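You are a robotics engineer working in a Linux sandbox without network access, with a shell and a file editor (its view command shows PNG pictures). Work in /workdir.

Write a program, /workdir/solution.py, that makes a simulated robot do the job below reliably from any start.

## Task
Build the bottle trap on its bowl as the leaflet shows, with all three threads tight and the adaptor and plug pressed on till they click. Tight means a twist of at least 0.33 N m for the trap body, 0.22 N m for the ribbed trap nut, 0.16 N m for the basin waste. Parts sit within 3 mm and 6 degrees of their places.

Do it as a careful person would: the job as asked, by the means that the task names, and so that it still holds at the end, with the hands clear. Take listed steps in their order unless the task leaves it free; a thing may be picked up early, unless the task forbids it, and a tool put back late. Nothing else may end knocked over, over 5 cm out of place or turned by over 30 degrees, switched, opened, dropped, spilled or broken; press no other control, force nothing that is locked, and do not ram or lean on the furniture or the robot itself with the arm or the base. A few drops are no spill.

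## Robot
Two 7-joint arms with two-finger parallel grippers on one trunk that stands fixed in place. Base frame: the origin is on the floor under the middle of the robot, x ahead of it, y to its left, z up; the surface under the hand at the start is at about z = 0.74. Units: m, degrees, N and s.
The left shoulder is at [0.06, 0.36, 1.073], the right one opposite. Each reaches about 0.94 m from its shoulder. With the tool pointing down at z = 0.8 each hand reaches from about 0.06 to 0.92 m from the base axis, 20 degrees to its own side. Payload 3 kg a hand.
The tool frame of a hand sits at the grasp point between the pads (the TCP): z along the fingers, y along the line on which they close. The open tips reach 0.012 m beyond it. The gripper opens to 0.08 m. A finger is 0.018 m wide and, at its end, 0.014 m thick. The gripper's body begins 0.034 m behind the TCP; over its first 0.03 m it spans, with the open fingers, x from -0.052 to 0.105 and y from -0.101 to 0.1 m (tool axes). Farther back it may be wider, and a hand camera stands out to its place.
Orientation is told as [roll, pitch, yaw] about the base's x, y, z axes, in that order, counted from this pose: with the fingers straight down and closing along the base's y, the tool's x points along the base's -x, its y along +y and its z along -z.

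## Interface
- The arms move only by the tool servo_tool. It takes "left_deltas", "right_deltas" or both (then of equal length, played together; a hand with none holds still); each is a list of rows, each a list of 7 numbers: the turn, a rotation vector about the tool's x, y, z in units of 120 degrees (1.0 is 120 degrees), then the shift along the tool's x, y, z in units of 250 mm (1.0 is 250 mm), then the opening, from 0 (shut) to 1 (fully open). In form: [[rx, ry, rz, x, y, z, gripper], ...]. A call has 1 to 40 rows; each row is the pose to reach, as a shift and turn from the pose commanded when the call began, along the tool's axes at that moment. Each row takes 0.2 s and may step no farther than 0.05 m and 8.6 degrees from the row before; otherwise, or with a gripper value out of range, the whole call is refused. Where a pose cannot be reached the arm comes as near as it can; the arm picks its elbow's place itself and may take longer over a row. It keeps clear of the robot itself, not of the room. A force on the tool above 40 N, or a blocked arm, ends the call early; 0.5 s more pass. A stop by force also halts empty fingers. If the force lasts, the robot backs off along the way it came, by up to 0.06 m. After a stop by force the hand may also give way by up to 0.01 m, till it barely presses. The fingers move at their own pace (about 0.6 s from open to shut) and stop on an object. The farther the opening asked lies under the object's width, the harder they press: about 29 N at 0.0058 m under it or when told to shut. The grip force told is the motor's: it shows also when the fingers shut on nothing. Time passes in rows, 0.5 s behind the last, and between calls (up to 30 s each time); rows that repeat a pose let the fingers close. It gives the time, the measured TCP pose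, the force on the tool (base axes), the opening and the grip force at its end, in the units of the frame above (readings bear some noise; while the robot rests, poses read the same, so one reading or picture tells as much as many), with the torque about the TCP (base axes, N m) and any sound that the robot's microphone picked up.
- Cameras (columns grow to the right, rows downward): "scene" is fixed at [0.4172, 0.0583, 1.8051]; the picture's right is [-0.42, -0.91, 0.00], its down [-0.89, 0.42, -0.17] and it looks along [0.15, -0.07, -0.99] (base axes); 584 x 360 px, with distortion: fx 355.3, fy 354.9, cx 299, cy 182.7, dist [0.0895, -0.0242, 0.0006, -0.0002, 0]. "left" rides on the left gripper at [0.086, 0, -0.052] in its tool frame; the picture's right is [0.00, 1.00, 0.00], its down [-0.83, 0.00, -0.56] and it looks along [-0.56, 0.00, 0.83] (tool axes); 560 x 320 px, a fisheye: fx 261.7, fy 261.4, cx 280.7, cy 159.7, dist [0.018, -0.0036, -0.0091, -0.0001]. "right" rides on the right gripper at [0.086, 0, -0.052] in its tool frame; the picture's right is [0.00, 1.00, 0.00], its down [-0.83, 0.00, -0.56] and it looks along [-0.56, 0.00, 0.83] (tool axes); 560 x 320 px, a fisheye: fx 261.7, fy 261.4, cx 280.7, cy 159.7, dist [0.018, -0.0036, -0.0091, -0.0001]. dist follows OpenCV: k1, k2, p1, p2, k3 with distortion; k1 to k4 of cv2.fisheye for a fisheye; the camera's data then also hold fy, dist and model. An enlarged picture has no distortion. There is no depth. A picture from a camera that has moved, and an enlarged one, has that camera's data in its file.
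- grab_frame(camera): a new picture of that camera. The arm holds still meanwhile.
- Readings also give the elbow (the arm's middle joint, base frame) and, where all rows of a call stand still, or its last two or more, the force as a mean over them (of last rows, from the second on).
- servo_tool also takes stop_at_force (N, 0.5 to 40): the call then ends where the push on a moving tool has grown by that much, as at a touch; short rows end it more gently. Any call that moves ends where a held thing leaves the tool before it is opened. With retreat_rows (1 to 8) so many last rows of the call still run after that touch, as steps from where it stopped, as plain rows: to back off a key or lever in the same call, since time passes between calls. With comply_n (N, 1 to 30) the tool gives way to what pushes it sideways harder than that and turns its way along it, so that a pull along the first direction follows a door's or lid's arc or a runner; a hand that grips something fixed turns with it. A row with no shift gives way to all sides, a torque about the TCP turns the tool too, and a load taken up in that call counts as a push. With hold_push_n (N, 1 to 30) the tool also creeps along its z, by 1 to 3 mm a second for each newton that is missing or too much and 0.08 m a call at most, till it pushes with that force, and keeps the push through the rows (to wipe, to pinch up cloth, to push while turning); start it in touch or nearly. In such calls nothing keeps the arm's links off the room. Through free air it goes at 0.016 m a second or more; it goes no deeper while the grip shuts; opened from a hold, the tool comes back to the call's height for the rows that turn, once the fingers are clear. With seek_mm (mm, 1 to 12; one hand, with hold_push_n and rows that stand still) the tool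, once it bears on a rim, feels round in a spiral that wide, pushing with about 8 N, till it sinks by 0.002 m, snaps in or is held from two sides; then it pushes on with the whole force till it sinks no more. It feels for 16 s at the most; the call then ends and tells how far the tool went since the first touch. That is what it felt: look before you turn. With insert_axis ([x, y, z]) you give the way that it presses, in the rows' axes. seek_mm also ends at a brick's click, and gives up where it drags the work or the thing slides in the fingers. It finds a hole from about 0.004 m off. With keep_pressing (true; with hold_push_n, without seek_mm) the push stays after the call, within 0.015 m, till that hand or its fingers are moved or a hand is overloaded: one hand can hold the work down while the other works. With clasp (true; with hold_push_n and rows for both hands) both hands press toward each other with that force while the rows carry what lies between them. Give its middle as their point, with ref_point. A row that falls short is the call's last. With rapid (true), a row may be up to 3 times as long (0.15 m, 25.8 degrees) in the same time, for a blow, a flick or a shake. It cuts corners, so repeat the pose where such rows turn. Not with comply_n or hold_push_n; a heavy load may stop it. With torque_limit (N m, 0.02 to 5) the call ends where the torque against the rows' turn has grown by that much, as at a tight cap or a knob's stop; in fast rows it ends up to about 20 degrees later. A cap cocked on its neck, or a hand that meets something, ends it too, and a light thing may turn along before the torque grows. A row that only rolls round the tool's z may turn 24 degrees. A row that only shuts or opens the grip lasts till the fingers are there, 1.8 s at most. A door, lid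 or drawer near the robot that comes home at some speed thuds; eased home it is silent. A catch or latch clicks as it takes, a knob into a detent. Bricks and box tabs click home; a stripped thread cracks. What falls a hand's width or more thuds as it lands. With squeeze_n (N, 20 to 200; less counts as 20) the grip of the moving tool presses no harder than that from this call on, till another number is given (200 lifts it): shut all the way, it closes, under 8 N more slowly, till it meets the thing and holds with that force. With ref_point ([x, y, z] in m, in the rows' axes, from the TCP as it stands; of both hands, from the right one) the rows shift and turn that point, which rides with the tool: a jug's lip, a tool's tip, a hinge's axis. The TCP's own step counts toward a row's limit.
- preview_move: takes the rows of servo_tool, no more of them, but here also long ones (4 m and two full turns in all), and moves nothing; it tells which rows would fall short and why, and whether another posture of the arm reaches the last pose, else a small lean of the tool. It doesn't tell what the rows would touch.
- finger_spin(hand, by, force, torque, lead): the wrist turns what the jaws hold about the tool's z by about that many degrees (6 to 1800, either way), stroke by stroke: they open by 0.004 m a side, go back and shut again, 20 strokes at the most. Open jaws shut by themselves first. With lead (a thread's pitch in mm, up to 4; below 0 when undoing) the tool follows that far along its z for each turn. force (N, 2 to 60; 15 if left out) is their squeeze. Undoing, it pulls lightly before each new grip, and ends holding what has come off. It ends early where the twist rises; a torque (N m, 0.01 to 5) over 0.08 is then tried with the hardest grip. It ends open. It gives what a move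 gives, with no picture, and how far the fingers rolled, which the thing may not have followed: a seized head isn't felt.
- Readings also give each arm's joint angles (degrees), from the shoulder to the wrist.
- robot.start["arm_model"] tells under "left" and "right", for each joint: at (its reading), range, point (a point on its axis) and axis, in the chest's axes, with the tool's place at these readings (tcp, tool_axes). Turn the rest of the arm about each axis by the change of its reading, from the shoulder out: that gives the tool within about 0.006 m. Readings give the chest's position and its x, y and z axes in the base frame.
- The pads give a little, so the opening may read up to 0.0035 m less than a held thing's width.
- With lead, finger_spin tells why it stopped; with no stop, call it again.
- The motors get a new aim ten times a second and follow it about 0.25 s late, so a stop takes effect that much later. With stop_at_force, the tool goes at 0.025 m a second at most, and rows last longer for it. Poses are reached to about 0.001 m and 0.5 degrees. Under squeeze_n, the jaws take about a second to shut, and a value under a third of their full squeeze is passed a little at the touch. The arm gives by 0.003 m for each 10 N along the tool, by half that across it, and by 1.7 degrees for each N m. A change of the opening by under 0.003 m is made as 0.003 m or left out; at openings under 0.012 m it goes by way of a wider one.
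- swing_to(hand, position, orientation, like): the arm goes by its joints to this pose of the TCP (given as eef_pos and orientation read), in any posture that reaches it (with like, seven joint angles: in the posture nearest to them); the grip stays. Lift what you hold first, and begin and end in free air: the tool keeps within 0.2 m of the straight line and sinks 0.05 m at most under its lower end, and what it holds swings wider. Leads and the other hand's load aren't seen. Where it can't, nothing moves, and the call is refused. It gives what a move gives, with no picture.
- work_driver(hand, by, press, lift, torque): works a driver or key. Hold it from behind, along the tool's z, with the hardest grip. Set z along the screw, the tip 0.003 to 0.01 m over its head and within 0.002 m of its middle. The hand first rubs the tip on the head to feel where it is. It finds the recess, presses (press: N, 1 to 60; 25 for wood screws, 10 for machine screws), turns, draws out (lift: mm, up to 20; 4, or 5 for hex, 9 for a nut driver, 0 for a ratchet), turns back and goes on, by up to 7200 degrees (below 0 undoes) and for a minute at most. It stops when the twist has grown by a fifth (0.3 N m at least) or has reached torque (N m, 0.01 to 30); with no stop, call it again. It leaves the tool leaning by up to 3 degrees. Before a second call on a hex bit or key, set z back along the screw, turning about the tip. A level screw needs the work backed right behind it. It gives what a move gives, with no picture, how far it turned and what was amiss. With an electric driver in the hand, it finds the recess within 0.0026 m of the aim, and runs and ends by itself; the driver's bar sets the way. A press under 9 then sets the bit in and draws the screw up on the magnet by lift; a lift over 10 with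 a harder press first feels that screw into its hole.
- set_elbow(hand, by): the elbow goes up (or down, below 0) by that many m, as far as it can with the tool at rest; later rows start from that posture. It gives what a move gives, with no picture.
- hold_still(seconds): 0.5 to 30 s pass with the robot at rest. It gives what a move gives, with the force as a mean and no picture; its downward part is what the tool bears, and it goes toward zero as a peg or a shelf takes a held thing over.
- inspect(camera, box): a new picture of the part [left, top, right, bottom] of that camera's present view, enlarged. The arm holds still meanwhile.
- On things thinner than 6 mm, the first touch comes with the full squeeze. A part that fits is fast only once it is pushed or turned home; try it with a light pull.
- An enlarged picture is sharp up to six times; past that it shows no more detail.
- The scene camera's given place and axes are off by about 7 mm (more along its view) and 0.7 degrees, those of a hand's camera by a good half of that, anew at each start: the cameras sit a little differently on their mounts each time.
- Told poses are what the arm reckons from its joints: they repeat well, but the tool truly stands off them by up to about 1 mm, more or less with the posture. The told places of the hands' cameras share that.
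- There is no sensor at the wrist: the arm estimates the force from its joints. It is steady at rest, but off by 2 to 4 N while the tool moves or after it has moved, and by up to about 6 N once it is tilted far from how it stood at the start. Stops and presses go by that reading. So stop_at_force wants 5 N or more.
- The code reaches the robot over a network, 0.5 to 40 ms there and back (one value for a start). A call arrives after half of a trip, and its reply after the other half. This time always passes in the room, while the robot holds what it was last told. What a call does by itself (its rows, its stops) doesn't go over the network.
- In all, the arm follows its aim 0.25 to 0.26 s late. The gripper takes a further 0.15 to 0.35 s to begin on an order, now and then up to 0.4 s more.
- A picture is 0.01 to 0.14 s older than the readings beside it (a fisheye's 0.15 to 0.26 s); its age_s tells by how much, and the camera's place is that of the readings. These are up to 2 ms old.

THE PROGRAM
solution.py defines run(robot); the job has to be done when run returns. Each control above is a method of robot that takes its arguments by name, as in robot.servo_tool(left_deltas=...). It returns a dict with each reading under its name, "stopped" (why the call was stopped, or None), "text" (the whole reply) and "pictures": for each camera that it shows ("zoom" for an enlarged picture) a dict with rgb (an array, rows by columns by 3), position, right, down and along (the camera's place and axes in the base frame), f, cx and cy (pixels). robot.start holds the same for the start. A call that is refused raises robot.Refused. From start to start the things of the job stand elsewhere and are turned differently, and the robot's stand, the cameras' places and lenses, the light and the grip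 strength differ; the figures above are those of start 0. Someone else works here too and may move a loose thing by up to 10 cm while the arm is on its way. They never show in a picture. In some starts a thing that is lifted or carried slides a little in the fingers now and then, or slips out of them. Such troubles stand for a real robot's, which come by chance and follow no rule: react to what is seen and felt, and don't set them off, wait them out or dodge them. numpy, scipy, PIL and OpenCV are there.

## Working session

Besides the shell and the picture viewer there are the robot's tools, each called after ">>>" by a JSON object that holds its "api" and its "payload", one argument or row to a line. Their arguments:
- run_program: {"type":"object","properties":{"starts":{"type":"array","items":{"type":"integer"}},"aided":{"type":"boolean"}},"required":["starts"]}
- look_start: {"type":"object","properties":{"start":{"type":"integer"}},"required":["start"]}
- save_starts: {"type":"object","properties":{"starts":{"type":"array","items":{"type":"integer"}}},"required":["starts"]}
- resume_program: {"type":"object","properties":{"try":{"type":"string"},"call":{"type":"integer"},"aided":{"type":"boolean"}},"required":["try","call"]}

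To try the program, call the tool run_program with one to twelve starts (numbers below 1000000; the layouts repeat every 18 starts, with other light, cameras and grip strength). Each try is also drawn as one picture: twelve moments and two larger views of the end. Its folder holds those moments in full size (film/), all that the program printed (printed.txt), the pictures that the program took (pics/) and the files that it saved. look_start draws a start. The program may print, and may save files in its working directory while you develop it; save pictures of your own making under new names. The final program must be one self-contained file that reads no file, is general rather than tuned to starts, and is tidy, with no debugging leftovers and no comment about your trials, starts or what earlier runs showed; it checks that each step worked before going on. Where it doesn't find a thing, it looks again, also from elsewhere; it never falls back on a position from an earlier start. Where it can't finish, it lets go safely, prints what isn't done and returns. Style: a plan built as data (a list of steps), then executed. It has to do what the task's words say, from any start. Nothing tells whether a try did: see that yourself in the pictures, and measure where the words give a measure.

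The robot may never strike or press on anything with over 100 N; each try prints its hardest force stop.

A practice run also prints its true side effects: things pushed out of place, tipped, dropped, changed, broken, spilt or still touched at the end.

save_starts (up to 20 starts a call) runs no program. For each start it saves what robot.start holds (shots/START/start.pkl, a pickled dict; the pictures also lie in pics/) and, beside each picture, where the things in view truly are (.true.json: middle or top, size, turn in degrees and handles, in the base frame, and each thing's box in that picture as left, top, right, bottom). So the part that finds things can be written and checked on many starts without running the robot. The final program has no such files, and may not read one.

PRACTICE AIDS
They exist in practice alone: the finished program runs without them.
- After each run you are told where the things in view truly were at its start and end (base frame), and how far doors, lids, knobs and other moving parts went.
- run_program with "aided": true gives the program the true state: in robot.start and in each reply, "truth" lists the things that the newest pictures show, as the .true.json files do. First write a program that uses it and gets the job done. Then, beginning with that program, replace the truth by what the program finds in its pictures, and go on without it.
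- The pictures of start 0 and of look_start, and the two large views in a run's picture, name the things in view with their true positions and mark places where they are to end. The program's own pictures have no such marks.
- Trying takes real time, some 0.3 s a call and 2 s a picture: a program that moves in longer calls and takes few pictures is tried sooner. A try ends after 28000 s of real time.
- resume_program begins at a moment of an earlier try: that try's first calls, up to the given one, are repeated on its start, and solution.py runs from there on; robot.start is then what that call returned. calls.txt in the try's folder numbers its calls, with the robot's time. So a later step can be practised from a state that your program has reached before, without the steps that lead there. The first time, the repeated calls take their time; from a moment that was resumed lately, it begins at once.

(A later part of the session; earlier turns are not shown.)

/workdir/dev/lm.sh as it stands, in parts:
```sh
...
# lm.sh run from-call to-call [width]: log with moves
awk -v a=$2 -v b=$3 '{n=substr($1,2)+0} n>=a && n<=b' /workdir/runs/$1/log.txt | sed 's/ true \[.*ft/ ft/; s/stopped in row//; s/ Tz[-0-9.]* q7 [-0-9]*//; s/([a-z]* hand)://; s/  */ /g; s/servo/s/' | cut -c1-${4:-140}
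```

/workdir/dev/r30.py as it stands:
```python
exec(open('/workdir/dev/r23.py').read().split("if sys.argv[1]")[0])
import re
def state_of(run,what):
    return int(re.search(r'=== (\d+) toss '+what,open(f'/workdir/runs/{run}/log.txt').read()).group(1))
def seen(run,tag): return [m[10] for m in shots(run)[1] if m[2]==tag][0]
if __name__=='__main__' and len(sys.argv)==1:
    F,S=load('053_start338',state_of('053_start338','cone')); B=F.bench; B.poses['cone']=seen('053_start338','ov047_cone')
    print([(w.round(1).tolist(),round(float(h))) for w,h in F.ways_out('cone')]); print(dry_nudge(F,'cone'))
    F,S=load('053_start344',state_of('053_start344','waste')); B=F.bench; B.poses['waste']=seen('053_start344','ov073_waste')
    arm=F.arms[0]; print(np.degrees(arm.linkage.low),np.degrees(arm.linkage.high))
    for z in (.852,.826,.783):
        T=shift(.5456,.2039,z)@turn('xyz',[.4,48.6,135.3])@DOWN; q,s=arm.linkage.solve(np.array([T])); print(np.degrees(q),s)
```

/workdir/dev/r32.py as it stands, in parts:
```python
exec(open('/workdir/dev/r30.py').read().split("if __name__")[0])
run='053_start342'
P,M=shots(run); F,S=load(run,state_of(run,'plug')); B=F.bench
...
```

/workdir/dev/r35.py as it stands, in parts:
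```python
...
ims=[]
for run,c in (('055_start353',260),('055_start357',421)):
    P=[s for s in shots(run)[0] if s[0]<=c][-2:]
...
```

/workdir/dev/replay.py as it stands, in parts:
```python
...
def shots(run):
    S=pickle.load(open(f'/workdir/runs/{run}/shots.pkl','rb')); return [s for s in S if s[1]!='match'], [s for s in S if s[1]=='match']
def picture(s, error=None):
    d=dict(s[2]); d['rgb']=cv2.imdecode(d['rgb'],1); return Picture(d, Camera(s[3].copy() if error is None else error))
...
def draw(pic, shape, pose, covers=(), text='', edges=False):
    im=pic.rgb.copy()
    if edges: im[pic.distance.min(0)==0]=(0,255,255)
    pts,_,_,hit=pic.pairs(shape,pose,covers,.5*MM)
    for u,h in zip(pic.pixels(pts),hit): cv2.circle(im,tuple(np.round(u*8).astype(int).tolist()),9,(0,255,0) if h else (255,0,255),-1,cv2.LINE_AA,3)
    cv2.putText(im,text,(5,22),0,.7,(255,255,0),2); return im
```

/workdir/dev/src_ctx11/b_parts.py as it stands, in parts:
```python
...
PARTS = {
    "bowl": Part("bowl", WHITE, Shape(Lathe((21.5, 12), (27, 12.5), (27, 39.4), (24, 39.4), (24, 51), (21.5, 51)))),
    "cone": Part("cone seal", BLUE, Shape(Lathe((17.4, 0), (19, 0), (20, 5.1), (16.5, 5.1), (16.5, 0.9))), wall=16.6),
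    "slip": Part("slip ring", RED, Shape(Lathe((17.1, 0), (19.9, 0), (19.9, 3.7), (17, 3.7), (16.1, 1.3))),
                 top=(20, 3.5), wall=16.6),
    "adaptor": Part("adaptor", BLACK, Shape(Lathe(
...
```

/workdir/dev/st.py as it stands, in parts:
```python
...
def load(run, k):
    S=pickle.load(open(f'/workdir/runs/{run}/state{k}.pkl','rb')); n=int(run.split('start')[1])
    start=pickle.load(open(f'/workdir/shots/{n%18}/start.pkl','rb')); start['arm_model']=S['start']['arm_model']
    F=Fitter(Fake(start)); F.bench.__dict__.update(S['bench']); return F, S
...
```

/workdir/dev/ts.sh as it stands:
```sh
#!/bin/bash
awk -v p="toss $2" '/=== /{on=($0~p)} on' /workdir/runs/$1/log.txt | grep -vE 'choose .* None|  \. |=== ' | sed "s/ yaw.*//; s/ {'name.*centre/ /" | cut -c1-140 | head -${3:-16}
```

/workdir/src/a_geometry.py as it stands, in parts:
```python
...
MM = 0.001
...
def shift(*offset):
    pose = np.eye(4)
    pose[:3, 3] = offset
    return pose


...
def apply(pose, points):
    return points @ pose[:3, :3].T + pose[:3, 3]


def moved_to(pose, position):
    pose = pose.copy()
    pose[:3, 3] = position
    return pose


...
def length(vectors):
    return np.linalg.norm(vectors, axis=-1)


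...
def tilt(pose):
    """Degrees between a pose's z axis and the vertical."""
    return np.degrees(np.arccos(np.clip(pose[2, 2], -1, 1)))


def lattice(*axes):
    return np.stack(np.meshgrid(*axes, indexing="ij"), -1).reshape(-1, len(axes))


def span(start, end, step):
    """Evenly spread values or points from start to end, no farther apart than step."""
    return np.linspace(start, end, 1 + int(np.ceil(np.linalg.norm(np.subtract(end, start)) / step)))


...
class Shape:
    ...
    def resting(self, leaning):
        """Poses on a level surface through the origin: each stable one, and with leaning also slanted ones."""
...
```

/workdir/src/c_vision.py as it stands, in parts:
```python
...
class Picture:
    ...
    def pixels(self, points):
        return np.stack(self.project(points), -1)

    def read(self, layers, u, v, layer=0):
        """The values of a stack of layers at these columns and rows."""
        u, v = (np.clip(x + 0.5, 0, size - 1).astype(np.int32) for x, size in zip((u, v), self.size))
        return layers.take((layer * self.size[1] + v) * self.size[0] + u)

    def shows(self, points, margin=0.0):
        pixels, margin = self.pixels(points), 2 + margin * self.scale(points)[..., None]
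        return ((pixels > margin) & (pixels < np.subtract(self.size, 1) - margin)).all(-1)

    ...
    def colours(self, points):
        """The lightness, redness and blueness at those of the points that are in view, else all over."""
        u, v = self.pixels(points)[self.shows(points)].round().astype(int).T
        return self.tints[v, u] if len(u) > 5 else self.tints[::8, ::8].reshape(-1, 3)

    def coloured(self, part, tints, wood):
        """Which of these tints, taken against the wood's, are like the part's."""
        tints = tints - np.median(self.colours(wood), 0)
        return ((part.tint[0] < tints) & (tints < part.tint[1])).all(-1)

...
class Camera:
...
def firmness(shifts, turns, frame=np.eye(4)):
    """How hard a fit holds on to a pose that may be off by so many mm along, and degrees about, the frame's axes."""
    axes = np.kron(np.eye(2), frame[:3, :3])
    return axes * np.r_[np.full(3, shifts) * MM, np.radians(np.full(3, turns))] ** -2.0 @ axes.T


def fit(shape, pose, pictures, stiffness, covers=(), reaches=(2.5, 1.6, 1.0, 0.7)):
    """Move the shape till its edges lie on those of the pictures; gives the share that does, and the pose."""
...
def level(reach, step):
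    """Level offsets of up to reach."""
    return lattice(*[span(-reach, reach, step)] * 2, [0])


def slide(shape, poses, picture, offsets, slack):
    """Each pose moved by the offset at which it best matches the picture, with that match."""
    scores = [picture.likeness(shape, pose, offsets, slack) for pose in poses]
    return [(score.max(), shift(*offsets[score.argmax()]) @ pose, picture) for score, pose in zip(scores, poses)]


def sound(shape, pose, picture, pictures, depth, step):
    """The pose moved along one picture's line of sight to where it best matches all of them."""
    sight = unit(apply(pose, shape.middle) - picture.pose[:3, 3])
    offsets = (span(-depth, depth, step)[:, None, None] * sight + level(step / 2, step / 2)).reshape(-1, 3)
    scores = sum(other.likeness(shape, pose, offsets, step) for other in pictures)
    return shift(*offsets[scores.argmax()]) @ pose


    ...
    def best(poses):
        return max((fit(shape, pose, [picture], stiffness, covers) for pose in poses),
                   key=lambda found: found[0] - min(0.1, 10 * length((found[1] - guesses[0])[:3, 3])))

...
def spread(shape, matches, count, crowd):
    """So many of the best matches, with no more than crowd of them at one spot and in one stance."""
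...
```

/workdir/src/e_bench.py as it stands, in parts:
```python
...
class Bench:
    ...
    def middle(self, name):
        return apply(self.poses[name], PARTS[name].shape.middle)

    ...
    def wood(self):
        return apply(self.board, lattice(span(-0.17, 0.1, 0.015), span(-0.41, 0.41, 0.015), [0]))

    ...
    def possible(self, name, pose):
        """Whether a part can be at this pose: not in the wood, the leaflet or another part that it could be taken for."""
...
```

View /workdir/view/a.png

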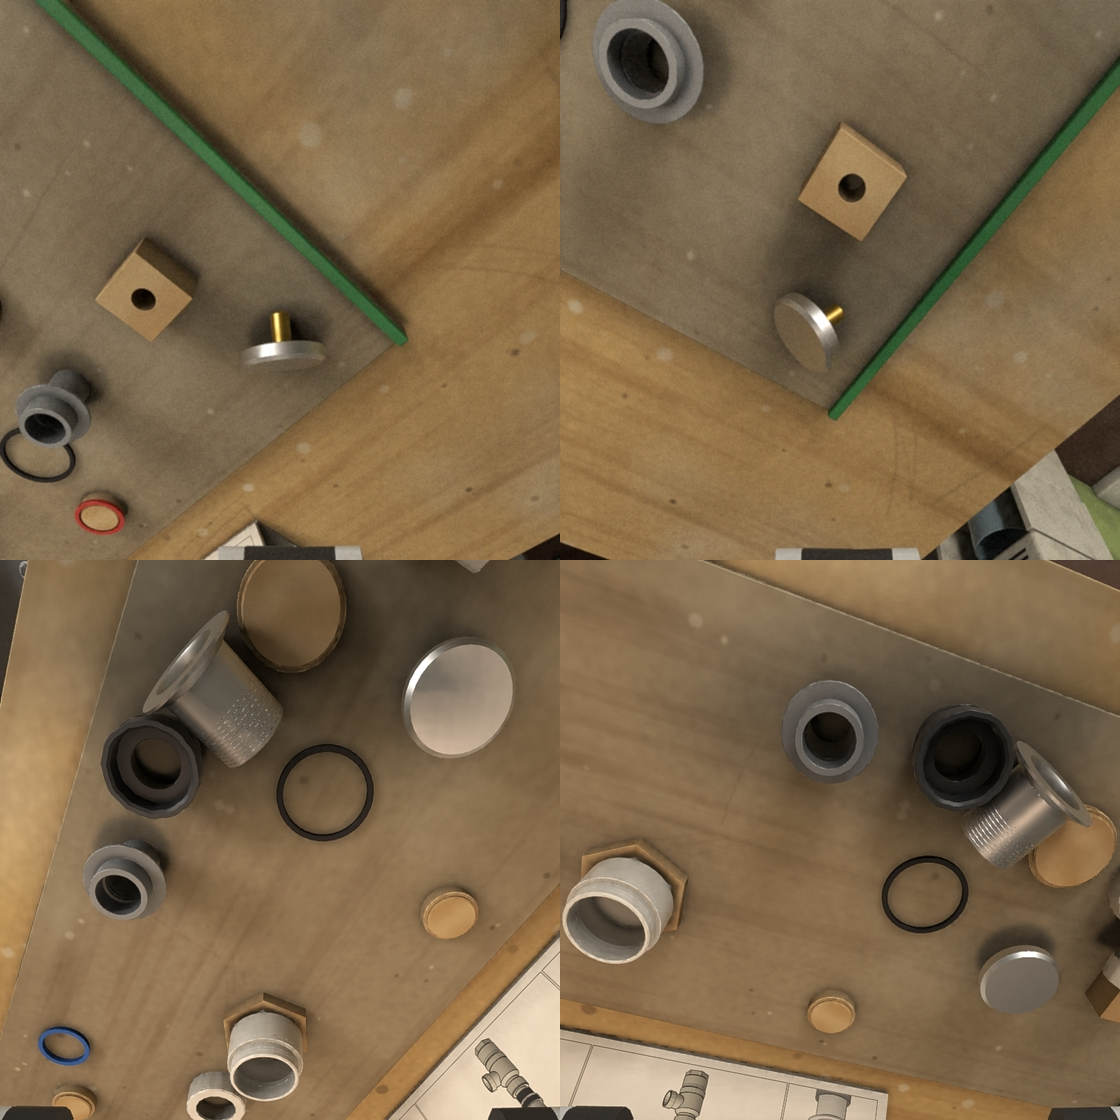

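```bash
cd /workdir && cat > dev/r38.py <<'E'
exec(open('/workdir/dev/r30.py').read().split("if __name__")[0])
ims=[]
for run,c,name,true in (('055_start353',260,'plug',[.733,.276,.767]),('055_start357',421,'waste',[.559,.202,.776]),('053_start342',134,'plug',[.614,.254,.768])):
    F,S=load(run,state_of(run,name)); B=F.bench; B.poses.pop(name,None)
    pics=[picture(s) for s in [s for s in shots(run)[0] if s[0]<=c][-2:]]; part=PARTS[name]; sh=part.shape; t=dict(centre=true)
    aim=np.mean([p.pose[:3,3]+p.pose[:3,2]*(B.board[2,3]-p.pose[2,3])/p.pose[2,2] for p in pics],0)
    places=apply(moved_to(B.board,aim),lattice(*[span(-0.135,0.135,0.09)]*2,[0])); st=sh.resting([22,70,110,158]); starts=[]
    for place in places:
        for pic in [p for p in pics if p.shows(place,.02)]:
            starts+=spread(sh,slide(sh,[shift(*place)@s for s in st],pic,level(.045,3*MM),3*MM),8,2)
    print(run,name); best=None
    for k,(sc,pose,pic) in enumerate(spread(sh,[s for s in starts if B.possible(name,s[1])],200,4)):
        if length(err(name,pose,t))>14: continue
        p2=fit(sh,sound(sh,pose,pic,pics,20*MM,2*MM),pics,firmness(8,10),reaches=(4,3,2,1.5))[1]; o=[]
        for v in pics:
            share,seen_=fit(sh,p2,[v],firmness((1,1,.3),1),reaches=(2,1.2,1.)); o.append((round(float(share),2),round(float(v.coloured(part,v.colours(apply(seen_,sh.skin)),B.wood()).mean()),2)))
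        if length(err(name,p2,t))<6:
            print(k,round(sc,2),err(name,pose,t).round(),round(tilt(pose)),err(name,p2,t).round(),round(tilt(p2)),o)
            if best is None or o[0][0]+o[1][0]>best[0]: best=(o[0][0]+o[1][0],p2)
    if best:
      for v in pics:
        tn=v.colours(apply(best[1],sh.skin))-np.median(v.colours(B.wood()),0); print('   tint pct',np.percentile(tn,[10,50,90],axis=0).round(2).T.tolist())
        u,w=v.pixels(np.array(true))[0].astype(int); im=np.pad(draw(v,sh,best[1],edges=True),((90,90),(90,90),(0,0))); ims.append(cv2.resize(im[w:w+180,u:u+180],(360,360))[...,::-1])
cv2.imwrite('view/a.png',np.vstack([np.hstack(ims[0::2]),np.hstack(ims[1::2])]))
E
python3 dev/r38.py
```

```text
055_start353 plug
0 0.62 [-0. -1.  1.] 50 [ 2.  1. -3.] 49 [(0.45, 0.45), (0.59, 0.27)]
2 0.6 [-2.  2.  1.] 50 [ 2.  1. -3.] 49 [(0.45, 0.45), (0.58, 0.27)]
3 0.59 [1. 2. 1.] 50 [ 1.  1. -3.] 49 [(0.45, 0.45), (0.59, 0.27)]
6 0.57 [-0.  2.  1.] 50 [ 1.  1. -3.] 49 [(0.45, 0.45), (0.59, 0.27)]
38 0.45 [-0. -4.  3.] 22 [ 2. -0. -4.] 28 [(0.12, 0.29), (0.24, 0.23)]
60 0.41 [-2.  5.  7.] 70 [ 1. -0. -1.] 67 [(0.17, 0.38), (0.13, 0.12)]
   tint pct [[-0.35, -0.12, 0.54], [-0.11, -0.03, 0.03], [-0.07, 0.03, 0.19]]
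   tint pct [[-0.26, -0.09, 0.53], [-0.08, 0.02, 0.05], [-0.08, -0.03, 0.17]]
055_start357 waste
5 0.57 [1. 1. 0.] 79 [-1. -0. -2.] 79 [(0.67, 0.84), (0.61, 0.87)]
6 0.56 [-1.  1.  0.] 79 [-1. -0. -2.] 79 [(0.67, 0.84), (0.6, 0.87)]
11 0.54 [-1.  1.  0.] 79 [-1. -0. -2.] 79 [(0.68, 0.84), (0.6, 0.87)]
   tint pct [[-0.56, -0.21, -0.01], [-0.13, -0.1, -0.03], [0.03, 0.16, 0.2]]
   tint pct [[-0.78, -0.1, 0.31], [-0.13, -0.1, -0.05], [0.07, 0.17, 0.22]]
053_start342 plug
65 0.46 [ 0. -0. -0.] 50 [-0. -2. -2.] 55 [(0.58, 0.3), (0.45, 0.45)]
73 0.45 [ 0. -3. -0.] 50 [ 0. -2. -2.] 55 [(0.57, 0.3), (0.44, 0.46)]
95 0.43 [ 0. -0. -0.] 50 [ 0. -2. -2.] 55 [(0.57, 0.3), (0.45, 0.46)]
122 0.39 [ 0. -3. -0.] 50 [-0. -2. -2.] 55 [(0.58, 0.3), (0.46, 0.45)]
165 0.34 [0. 3. 6.] 70 [ 2. -1.  0.] 71 [(0.14, 0.14), (0.13, 0.39)]
   tint pct [[-0.52, -0.18, 0.12], [-0.08, -0.01, 0.0], [-0.02, 0.02, 0.17]]
   tint pct [[-0.62, -0.05, 0.11], [-0.09, -0.02, 0.11], [-0.39, 0.05, 0.16]]
```

View /workdir/view/a.png

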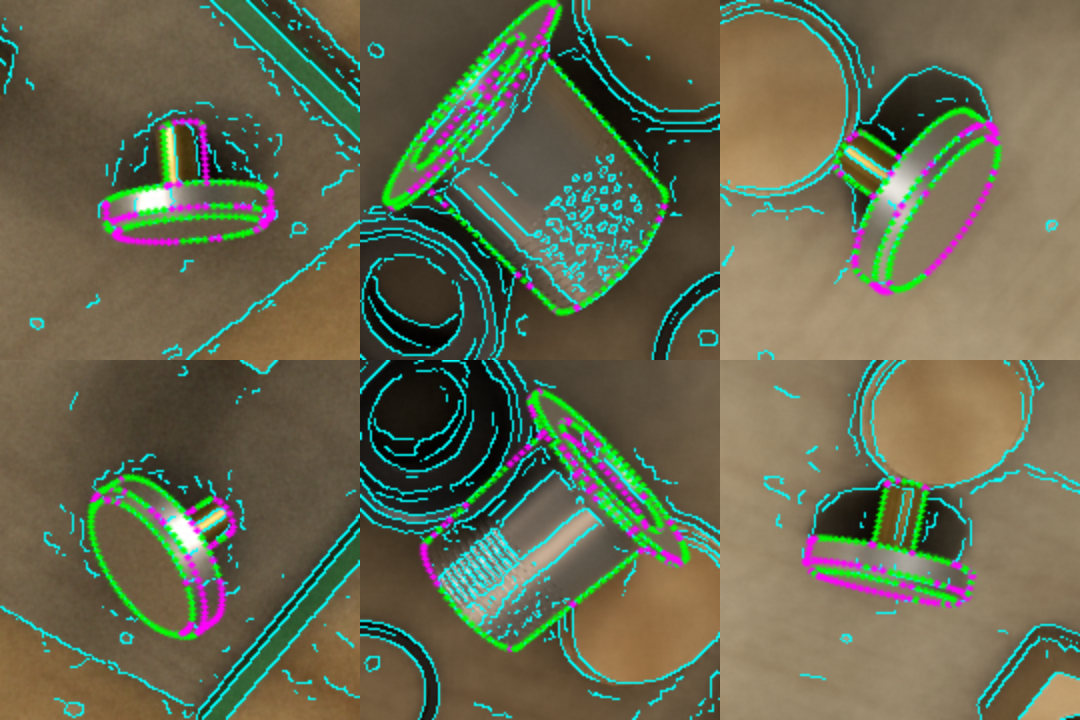

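```bash
cd /workdir && python3 - <<'E'
import sys; sys.argv=['x','1']
exec(open('/workdir/dev/r30.py').read().split("if __name__")[0])
F,S=load('055_start357',state_of('055_start357','waste')); print('adaptor on bench',F.bench.middle('adaptor')*1e3)
E
for a in "350 seal" "356 seal" "351 seal" "355 seal" "350 cone" "358 cone"; do set -- $a; echo "## $a"; dev/ts.sh 055_start$1 $2 60 | awk '/MISHAP/{on=1} on' | grep -v choose | cut -c1-125 | head -19; done
```

```text
adaptor on bench [549.  180.4 769.5]
## 350 seal
[65 148s] MISHAP the bowl seal slipped out of the fingers
[69 155s] hunt seal x73 0.37 3s err [  9.2  39.4 -36.3] tilt 63/77 true [668.  -9. 820.]
[72 169s] ov029_seal share 0.00 moved [0. 0. 0.] err [  9.2  39.4 -36.3] tilt 63/77 true [668.  -9. 820.]
[85 193s] hunt seal x73 0.48 9s err [  -6.7 -732.4  -53.1] tilt 70/77 true [668.  -9. 820.]
[87 205s] ov030_seal share 0.00 moved [0. 0. 0.] err [  -6.7 -732.4  -53.1] tilt 70/77 true [668.  -9. 820.]
[90 215s] ov031_seal share 0.56 moved [ -4.4  -0.2 -10.1] err [-12.6 277.8 -46.9] tilt 102/77 true [668.  -9. 820.]
[99 241s] hunt seal x73 0.34 3s err [ 76.1 464.  -44.6] tilt 90/77 true [668.  -9. 820.]
[101 247s] ov032_seal share 0.00 moved [0. 0. 0.] err [ 76.1 464.  -44.6] tilt 90/77 true [668.  -9. 820.]
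[114 270s] hunt seal x73 0.49 9s err [-134.1 -734.5  -60. ] tilt 69/77 true [668.  -9. 820.]
[116 283s] ov033_seal share 0.00 moved [0. 0. 0.] err [-134.1 -734.5  -60. ] tilt 69/77 true [668.  -9. 820.]
[118 286s] ov034_seal share 0.00 moved [0. 0. 0.] err [  44.5 -733.8  -56.8] tilt 70/77 true [668.  -9. 820.]
[120 288s] ov035_seal share 0.00 moved [0. 0. 0.] err [   1.9 -733.7  -54.6] tilt 68/77 true [668.  -9. 820.]
[134 317s] hunt seal x73 0.00 10s err [  89.6 -104.5  -62.5] tilt 1/77 true [668.  -9. 820.]
[148 356s] hunt seal x73 0.71 11s err [-119.6 -227.5  -53.7] tilt 88/77 true [668.  -9. 820.]
[150 372s] ov036_seal share 0.50 moved [-7.2 -4.4  1.2] err [-126.9 -231.9  -52.2] tilt 74/77 true [668.  -9. 820.]
[159 406s] hunt seal x73 0.39 3s err [-225.7 -334.   -42.5] tilt 90/77 true [668.  -9. 820.]
[161 411s] ov037_seal share 0.24 moved [ 4.7 13.1 -0.3] err [-221.  -320.9  -43.1] tilt 102/77 true [668.  -9. 820.]
[163 415s] ov038_seal share 0.54 moved [4.2 3.6 2.7] err [-225.6 -228.4  -20.7] tilt 72/77 true [668.  -9. 820.]
[171 444s] hunt seal x73 0.62 3s err [-231.2 -189.5  -24. ] tilt 71/77 true [668.  -9. 820.]
## 356 seal
[312 810s] MISHAP the bowl seal slipped out of the fingers
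[316 822s] hunt seal x73 0.69 4s err [-85.6 -37.8 -15.8] tilt 90/95 true [485.  64. 779.]
[319 836s] ov071_seal share 0.39 moved [-6.5  0.7 -0.8] err [-92.1 -37.2 -17. ] tilt 105/95 true [485.  64. 779.]
[322 850s] ov072_seal share 0.15 moved [-17.   10.6   9.7] err [-103.7  -72.8   23.9] tilt 89/95 true [485.  64. 779.]
[324 855s] ov073_seal share 0.22 moved [-10.2 -11.2  -0.3] err [ -97.  -116.5   -2.4] tilt 77/95 true [485.  64. 779.]
[338 897s] hunt seal x73 0.00 11s err [ 117.7 -172.1  -14.6] tilt 24/95 true [485.  64. 779.]
[352 946s] hunt seal x73 0.49 12s err [  11.8 -755.   -12. ] tilt 67/95 true [485.  64. 779.]
[354 964s] ov074_seal share 0.00 moved [0. 0. 0.] err [  11.8 -755.   -12. ] tilt 67/95 true [485.  64. 779.]
[368 1001s] hunt seal x73 0.67 10s err [ -87.7 -494.1   -7.5] tilt 89/95 true [485.  64. 779.]
[372 1028s] hunt seal x73 0.00 0s  []
[386 1065s] hunt seal x73 0.43 12s err [  21.6 -755.2  -11.1] tilt 67/95 true [485.  64. 779.]
[388 1083s] ov075_seal share 0.00 moved [0. 0. 0.] err [  21.6 -755.2  -11.1] tilt 67/95 true [485.  64. 779.]
[402 1121s] hunt seal x73 0.71 11s err [ -87.1 -491.2    6.6] tilt 89/95 true [485.  64. 779.]
[405 1147s] hunt seal x73 0.00 0s  []
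[419 1185s] hunt seal x73 0.65 11s err [ -88.  -501.   -13.6] tilt 91/95 true [485.  64. 779.]
[422 1211s] hunt seal x73 0.00 0s  []
[436 1248s] hunt seal x73 0.69 10s err [ -88.  -516.1  -14.3] tilt 91/95 true [485.  64. 779.]
[439 1274s] hunt seal x73 0.00 0s  []
[453 1312s] hunt seal x73 0.00 11s err [ 123.1 -125.4  -25.9] tilt 1/95 true [485.  64. 779.]
## 351 seal
[303 768s] MISHAP the fingers met something on their way to the bowl seal
[309 791s] hunt seal x73 0.57 3s err [-0.4  0.4 -1. ] tilt 6/8 true [474. 203. 763.]
[313 808s] ov071_seal share 0.63 moved [ 0.2 -0.7  0.9] err [-0.2 -0.1  0.2] tilt 8/8 true [474. 203. 763.]
[318 816s] MISHAP the fingers met something on their way to the bowl seal
[323 831s] hunt seal x73 0.57 4s err [-0.3  0.  -0.7] tilt 6/8 true [474. 203. 763.]
[327 849s] ov072_seal share 0.66 moved [-0.1 -0.2  1.4] err [-0.3  0.   0.7] tilt 8/8 true [474. 203. 763.]
[332 858s] MISHAP the fingers met something on their way to the bowl seal
[337 874s] hunt seal x73 0.61 3s err [ 0.1  0.7 -0.8] tilt 5/5 true [474. 202. 763.]
[341 892s] ov073_seal share 0.64 moved [ 0.5 -1.2  1.2] err [ 0.7 -0.4  0.4] tilt 5/5 true [474. 202. 763.]
[349 913s] ov074_seal share 0.75 moved [0.1 1.4 3. ] err [1.1 0.5 0.2] tilt 3/3 true [ 447. -393.  796.]
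[354 919s] ov075_seal share 0.89 moved [ 0.9 -0.2  1.7] err [1.  0.5 0.9] tilt 0/0 true [ 448. -395.  754.]
[354 919s] RECOVERED seal tries 3 calls 85
## 355 seal
[165 403s] MISHAP the bowl seal slipped out of the fingers
[169 411s] hunt seal x73 0.81 3s err [-0.5 -1.  -3.1] tilt 2/180 true [429.  91. 754.]
[172 420s] ov047_seal share 0.88 moved [ 0.2 -0.6 -0.7] err [-0.3 -1.6 -1.4] tilt 0/180 true [429.  91. 754.]
[178 430s] MISHAP the fingers missed the bowl seal
[183 448s] hunt seal x73 0.95 3s err [ 0.4 -0.6 -3.1] tilt 1/180 true [429.  91. 754.]
[186 456s] ov048_seal share 0.95 moved [-1.   0.1  0.7] err [-0.6 -0.6 -0. ] tilt 0/180 true [429.  91. 754.]
[192 466s] MISHAP the fingers missed the bowl seal
[196 474s] hunt seal x73 0.89 3s err [ 0.2 -0.5 -2.9] tilt 1/180 true [429.  91. 754.]
[199 483s] ov049_seal share 0.95 moved [-0.7 -0.1  0.7] err [-0.5 -0.6 -0.1] tilt 0/180 true [429.  91. 754.]
[207 500s] ov050_seal share 0.88 moved [ 0.1 -0.1  0.6] err [-0.6 -0.4  0.2] tilt 1/180 true [398.  20. 794.]
[212 506s] ov051_seal share 0.90 moved [-0.4 -0.2  0.4] err [ 0.4 -0.8 -0.3] tilt 0/180 true [397.  20. 754.]
[212 506s] RECOVERED seal tries 3 calls 47
## 350 cone
[508 1389s] MISHAP the fingers missed the cone seal
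[513 1404s] hunt cone x49 0.77 2s err [0.3 0.3 2.2] tilt 2/0 true [ 622. -300.  763.]
[516 1413s] ov086_cone share 0.97 moved [ 0.4 -0.1 -0.3] err [0.7 0.2 0.2] tilt 0/0 true [ 622. -300.  763.]
[522 1423s] MISHAP the fingers missed the cone seal
[526 1436s] hunt cone x49 0.87 2s err [-0.1  0.1  1.5] tilt 2/0 true [ 624. -300.  763.]
[529 1445s] ov087_cone share 0.96 moved [-0.   0.1 -0.2] err [-0.1  0.2  0.3] tilt 0/0 true [ 624. -300.  763.]
[537 1458s] TOSSED cone [ 670.4 -235.9  864.9]
[537 1458s] MISHAP the cone seal slipped out of the fingers
[541 1469s] hunt cone x49 0.88 2s err [0.6 0.1 2.4] tilt 1/0 true [ 645. -268.  754.]
[544 1476s] ov088_cone share 0.96 moved [-0.2  0.4 -0.5] err [0.4 0.4 0. ] tilt 1/0 true [ 645. -268.  754.]
[552 1497s] ov089_cone share 0.85 moved [-0.1  0.1 -0.5] err [ 0.4  0.1 -0. ] tilt 2/1 true [ 724. -481.  794.]
[557 1503s] ov090_cone share 0.99 moved [ 0.7 -0.3  0.4] err [ 0.3 -0.8  0.9] tilt 0/0 true [ 725. -480.  754.]
[557 1503s] RECOVERED cone tries 3 calls 20
## 358 cone
[389 959s] MISHAP the fingers missed the cone seal
[393 970s] hunt cone x49 0.85 2s err [ 0.3 -0.5 -3.4] tilt 8/8 true [ 622. -198.  764.]
[396 980s] ov087_cone share 0.91 moved [-0.8  0.7 -2.7] err [-0.8  0.4 -3.2] tilt 8/8 true [ 622. -198.  764.]
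[401 989s] MISHAP the fingers met something on their way to the cone seal
[405 1000s] hunt cone x49 0.87 2s err [ 0.4 -0.8 -3.4] tilt 9/8 true [ 622. -198.  764.]
[407 1006s] ov088_cone share 0.98 moved [0.1 0.9 2.2] err [ 0.5  0.1 -1.2] tilt 9/8 true [ 622. -198.  764.]
[410 1014s] ov089_cone share 0.96 moved [-0.6 -0.4 -0.3] err [-0.1 -0.4 -1.5] tilt 9/8 true [ 622. -198.  764.]
[418 1028s] TOSSED cone [ 669.8 -135.   866.4]
[418 1028s] MISHAP the cone seal slipped out of the fingers
[423 1041s] hunt cone x49 0.56 2s err [-1.9 -0.3 -4.8] tilt 32/138 true [ 629. -165.  767.]
[425 1048s] ov090_cone share 0.67 moved [1.6 0.  3.8] err [ 0.1 -0.3 -1.2] tilt 43/138 true [ 629. -165.  767.]
[428 1056s] ov091_cone share 0.71 moved [ 0.   0.4 -1. ] err [ 0.1  0.1 -2.2] tilt 41/138 true [ 629. -165.  767.]
[436 1075s] ov092_cone share 0.61 moved [-1.7 -1.1  0.4] err [ 1.7 -1.  -1.7] tilt 37/138 true [650. 101. 811.]
[443 1087s] ov093_cone share 0.43 moved [ 7.4 -1.1 -0.2] err [ 4.9  2.9 15.7] tilt 23/180 true [656.  96. 754.]
[449 1113s] hunt cone x49 0.83 2s err [-0.4 -0.5 -3.4] tilt 3/180 true [656.  96. 754.]
[452 1122s] ov094_cone share 0.81 moved [ 0.3 -0.  -2.9] err [-0.3 -0.6 -2.3] tilt 5/180 true [656.  96. 754.]
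[460 1139s] ov095_cone share 0.54 moved [-0.2 -1.3  5. ] err [-1.1 -1.1 -0.5] tilt 6/175 true [641. 116. 800.]
[465 1146s] ov096_cone share 0.73 moved [-0.4  0.2  0.3] err [-0.9 -1.1  0.8] tilt 1/180 true [640. 117. 754.]
[465 1146s] RECOVERED cone tries 3 calls 47
```

```bash
cd /workdir && p(){ awk -v a=$2 -v b=$3 '{n=substr($1,2)+0} n>=a&&n<=b' runs/055_start$1/log.txt | grep -v '===' | sed 's/ yaw.*//; s/stopped in row/row/; s/ (left hand)//; s/ (right hand)//;s/Tz.*q7 -\?[0-9]* //' | cut -c1-150; }; echo 351; p 351 290 318; echo 350; p 350 501 508;  p 350 517 522;  p 350 530 534; echo 355; p 355 173 178; p 355 187 192; p 355 200 204; echo 358; p 358 383 389
```

```text
351
[290 748s] ov069_seal share 0.56 moved [-0.5  0.2 -0.6] err [-1.3  1.1 -1.3] tilt 2/0 true [473. 200. 763.]
[291 750s]   . r servo3 [471.8 200.9 814.4] [  0.1   0.1 180. ] w64.3 g0 F[ 1.8 -1.2 -1. ] 
[292 754s]   . r servo19 [472.4 200.4 769.8] [  0.1   0.1 180. ] w64.3 g0 F[-1.3 -0.7 -0.7] 
[293 755s]   . r servo2 [471.6 200.8 769.7] [  0.1   0.1 179.9] w54.8 g6 F[-0.7 -3.1 -0.3] 
[294 756s]   . r servo2 [472.  204.6 772.7] [  5.8   0.  179.9] w54.0 g3 F[-0.5 -0.6 -0.4] row 2: the held thing left the tool; the commanded pose is 
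[295 758s]   . r servo2 [472.1 204.5 772.8] [  5.7   0.  179.9] w66.0 g0 F[-0.6 -0.2 -0.5] 
[296 759s]   . r servo3 [471.7 204.4 797.5] [  5.8   0.  179.9] w66.0 g0 F[ 0.  -0.5 -1.2] 
[297 760s]   . r servo3 [471.8 180.8 847.6] [ -0.1   0.  179.9] w66.0 g0 F[-0.1 -0.9 -1. ] 
[298 760s] ov070_seal share 0.59 moved [ 3.3 -0.4 -3.7] err [ 1.   0.2 -0.4] tilt 10/11 true [474. 204. 763.]
[299 762s]   . r servo2 [471.8 180.9 848. ] [ -0.1   0.  179.9] w13.8 g0 F[-0.2 -0.8 -0.9] 
[300 763s]   . r servo2 [474.8 180.5 819.5] [  0.    0.  179.9] w13.8 g0 F[-2.4  1.3 -0.5] 
[301 766s]   . r servo19 [475.2 181.1 795.9] [ -0.1   0.  179.9] w13.8 g0 F[ 2.2 -1.3 -0.2] row 10: TOUCH
[302 767s]   . r servo11 [475.4 181.5 796.1] [ -0.1   0.  180. ] w13.9 g0 F[ 1.6 -1.4  0.2] row 3: TOUCH
[303 768s]   . r servo5 [475.7 180.8 845.7] [ -0.1   0.  179.9] w13.8 g0 F[ 2.3 -1.3 -0.2] 
[303 768s] MISHAP the fingers met something on their way to the bowl seal
[304 777s]   . r servo40 [ 392.  -354.4 1065.5] [-3.9  3.5 27.8] w13.8 g0 F[-0.5  0.8 -0.8] 
[305 781s]   . r servo17 [ 359.4 -560.  1149.8] [ -0.1   0.1 -30.1] w13.8 g0 F[ 0.7 -1.2 -1.5] 
[306 787s]   . l servo27 [445.  255.8 995.7] [  0.1   0.  -60.7] w55.2 g0 F[ 1.1  1.2 -0.1] 
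[308 791s]   . l servo16 [420.7 184.7 997.2] [-0.2 -0.1 19.4] w55.2 g0 F[ 0.6  0.7 -0.4] 
[309 791s] hunt seal x73 0.57 3s err [-0.4  0.4 -1. ] tilt 6/8 true [474. 203. 763.]
[309 791s] choose seal seat   ('right', 0, -24.5, [-0.26, 0.97, 0.0])
[310 800s]   . l servo18 [ 359.7  559.6 1151.8] [ 0.6  0.2 29.9] w55.2 g0 F[ 1.1 -0.6 -0.1] 
[311 806s]   . r servo31 [480.6 180.2 839.5] [-0.1  0.2 15.1] w13.8 g0 F[-0.7 -2.  -2.1] 
[312 808s]   . r servo2 [480.3 180.  839.3] [-0.1  0.2 15.1] w66.5 g0 F[-0.7  0.1 -1.7] 
[313 808s] ov071_seal share 0.63 moved [ 0.2 -0.7  0.9] err [-0.2 -0.1  0.2] tilt 8/8 true [474. 203. 763.]
[314 810s]   . r servo2 [480.3 180.  839.4] [-0.1  0.2 15.1] w14.5 g0 F[-0.7  0.2 -1.7] 
[315 811s]   . r servo2 [480.6 180.5 818.2] [-0.1  0.2 15.1] w14.5 g0 F[ 0.5  0.4 -0.3] 
[316 813s]   . r servo19 [481.3 179.6 802.3] [-0.1  0.2 15.1] w14.5 g0 F[ 0.3  0.3 -0.9] row 8: TOUCH
[317 814s]   . r servo14 [480.4 179.7 801.7] [-0.1  0.2 15.1] w14.5 g0 F[ 0.1 -0.3 -1.5] row 3: TOUCH
[318 816s]   . r servo5 [480.9 179.7 851.7] [-0.1  0.1 15.1] w14.5 g0 F[0.3 0.8 0.3] 
[318 816s] MISHAP the fingers met something on their way to the bowl seal
350
[501 1378s]   . r servo2 [ 638.6 -291.3  839.9] [ -0.2  15.  119.7] w65.9 g0 F[ 0.1 -1.   1.9] 
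[502 1378s] ov085_cone share 0.93 moved [-2.4  0.1 -0.7] err [-0.2 -0.1 -0.2] tilt 1/0 true [ 623. -300.  763.]
[503 1380s]   . r servo2 [ 638.6 -291.3  839.8] [ -0.2  15.  119.7] w14.4 g0 F[ 0.  -1.   1.9] 
[504 1381s]   . r servo2 [ 636.  -291.6  814.1] [ -0.2  15.  119.7] w14.4 g0 F[ 1.  -0.4  2.2] 
[505 1385s]   . r servo19 [ 637.1 -290.8  778.4] [ -0.2  15.  119.7] w14.4 g0 F[ 0.5 -0.4  2.6] row 16: TOUCH
[506 1386s]   . r servo1 [ 637.2 -290.9  778.3] [ -0.2  15.  119.7] w14.4 g1 F[ 0.  -0.8  5. ] 
[507 1388s]   . r servo3 [ 638.  -289.5  779.8] [ -0.1  15.  120.2] w0.0 g13 F[1.4 0.5 8.7] 
[508 1389s]   . r servo2 [ 637.9 -289.5  780. ] [  0.1  15.  120.2] w14.0 g0 F[ 1.2 -0.5  2.7] 
[508 1389s] MISHAP the fingers missed the cone seal
[517 1415s]   . r servo2 [ 606.7 -306.6  839.6] [ -0.1  15.  120.1] w13.7 g0 F[ 0.3 -1.1  2. ] 
[518 1416s]   . r servo2 [ 608.1 -307.5  815.4] [ -0.1  15.  120.1] w13.7 g0 F[ 1.3 -0.7  2.6] 
[519 1420s]   . r servo19 [ 609.1 -306.6  778.2] [ -0.1  15.  120.1] w13.7 g0 F[1.2 0.  2.2] row 17: TOUCH
[520 1420s]   . r servo1 [ 609.2 -306.6  778.2] [ -0.1  15.  120. ] w13.7 g0 F[ 0.5 -0.4  4.8] 
[521 1422s]   . r servo3 [ 608.2 -307.   780.2] [ -0.2  14.9 120. ] w0.0 g29 F[ 0.8 -0.7  3.9] row 1: the held thing left the tool; the commanded pose
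[522 1423s]   . r servo2 [ 608.2 -307.   780.1] [ -0.2  14.9 120. ] w14.0 g0 F[ 1.5 -0.3  2.3] 
[522 1423s] MISHAP the fingers missed the cone seal
[530 1447s]   . r servo2 [ 609.1 -307.1  839.5] [ -0.1  14.9 119.8] w14.0 g0 F[ 0.4 -0.6  2.5] 
[531 1448s]   . r servo2 [ 608.8 -307.3  814.6] [ -0.1  15.  119.8] w14.0 g0 F[ 1.1 -1.   2. ] 
[532 1452s]   . r servo19 [ 609.  -306.8  778.3] [  0.   14.9 119.8] w14.0 g0 F[ 1.  -0.5  3.2] row 15: TOUCH
[533 1452s]   . r servo1 [ 609.4 -306.7  778.3] [ -0.1  14.9 119.8] w13.7 g0 F[-1.3  0.   6.1] 
[534 1454s]   . r servo3 [ 610.  -307.7  781.4] [ -0.3  15.1 119.7] w2.0 g19 F[-0.1 -1.9 11.7] 
355
[173 422s]   . r servo2 [406.6  77.3 830.7] [  0.2  -0.1 119.8] w14.3 g0 F[-0.2  1.8  0.4] 
[174 423s]   . r servo2 [407.1  77.1 805.7] [  0.1  -0.1 119.8] w14.3 g0 F[-0.9  1.7 -0.4] 
[175 427s]   . r servo19 [407.3  77.2 764.1] [  0.1   0.  119.8] w14.3 g0 F[-0.9  1.  -0.3] row 19: TOUCH
[176 428s]   . r servo1 [407.4  77.2 764.1] [  0.1   0.  119.7] w14.3 g0 F[-1.1  0.3  2.2] 
[177 429s]   . r servo3 [407.9  77.4 764.6] [  0.1   0.1 119.7] w11.4 g0 F[-0.4  2.9  0. ] stops so far: 1, the hardest at 40 N | row 1: the force on 
[178 430s]   . r servo2 [407.4  77.  764.1] [  0.1   0.1 119.7] w14.5 g0 F[-0.5  2.5  0.3] stops so far: 1, the hardest at 40 N
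[178 430s] MISHAP the fingers missed the bowl seal
[187 458s]   . l servo2 [408.   77.7 830.7] [  0.    0.1 -60.2] w14.3 g0 F[-0.7  0.8  1. ] stops so far: 1, the hardest at 40 N
[188 459s]   . l servo2 [407.2  78.  806.2] [  0.    0.1 -60.2] w14.3 g0 F[-1.4  0.4  1.2] stops so far: 1, the hardest at 40 N
[189 463s]   . l servo19 [407.4  77.7 764.3] [  0.    0.1 -60.2] w14.3 g0 F[-1.3  1.1  2.1] stops so far: 1, the hardest at 40 N | row 19: TOUCH
[190 464s]   . l servo1 [407.4  77.7 764.3] [  0.    0.1 -60.2] w14.3 g0 F[-1.6  1.5  4.7] stops so far: 1, the hardest at 40 N
[191 465s]   . l servo3 [407.7  77.6 764.3] [  0.    0.1 -60.2] w8.3 g0 F[-1.5  0.8  2.3] stops so far: 2, the hardest at 40 N | row 1: the force on t
[192 466s]   . l servo2 [407.7  77.6 764.3] [  0.    0.  -60.2] w14.5 g0 F[-1.4  0.5  1.3] stops so far: 2, the hardest at 40 N
[192 466s] MISHAP the fingers missed the bowl seal
[200 486s]   . l servo2 [407.8  77.9 830.1] [  0.    0.2 -59.8] w14.5 g0 F[-0.4 -1.4 -0.3] stops so far: 2, the hardest at 40 N
[201 486s]   . l servo2 [406.9  78.  806.8] [  0.3  -0.2 -60. ] w14.5 g0 F[-0.9  0.9  0.5] stops so far: 2, the hardest at 40 N
[202 491s]   . l servo19 [407.5  78.1 764.4] [  0.3  -0.2 -59.9] w14.5 g0 F[-1.4 -0.8  1.8] stops so far: 2, the hardest at 40 N | row 19: TOUCH
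[203 492s]   . l servo1 [407.4  78.1 764.4] [  0.2  -0.2 -59.9] w14.5 g0 F[-1.8 -0.4  4.6] stops so far: 2, the hardest at 40 N
[204 494s]   . l servo3 [407.   78.  764.3] [  0.   -0.1 -60. ] w4.1 g18 F[-1.7 -0.8  3.7] stops so far: 2, the hardest at 40 N
358
[383 948s] ov086_cone share 0.87 moved [ 0.1  1.  -3.2] err [-0.6  0.  -2.7] tilt 2/0 true [ 623. -200.  763.]
[384 950s]   . r servo2 [ 629.7 -185.9  839.7] [  0.1  14.9 149.9] w14.0 g0 F[-0.5  0.4 -0.9] 
[385 951s]   . r servo2 [ 630.3 -185.4  814.5] [  0.1  14.9 149.9] w14.0 g0 F[ 1.2  1.5 -0.5] 
[386 955s]   . r servo19 [ 630.2 -184.8  778.4] [  0.1  14.9 150. ] w14.0 g0 F[ 0.8  0.  -0.5] row 16: TOUCH
[387 955s]   . r servo1 [ 630.3 -184.7  778.4] [  0.1  14.9 149.9] w14.0 g0 F[ 0.7 -0.3  2. ] 
[388 957s]   . r servo3 [ 630.8 -183.8  779.9] [ -0.1  14.9 149.9] w0.0 g0 F[1.7 1.7 3.3] 
[389 959s]   . r servo2 [ 630.5 -183.9  779.5] [ -0.1  14.9 149.9] w14.0 g0 F[ 1.1  0.2 -1. ] 
[389 959s] MISHAP the fingers missed the cone seal
```

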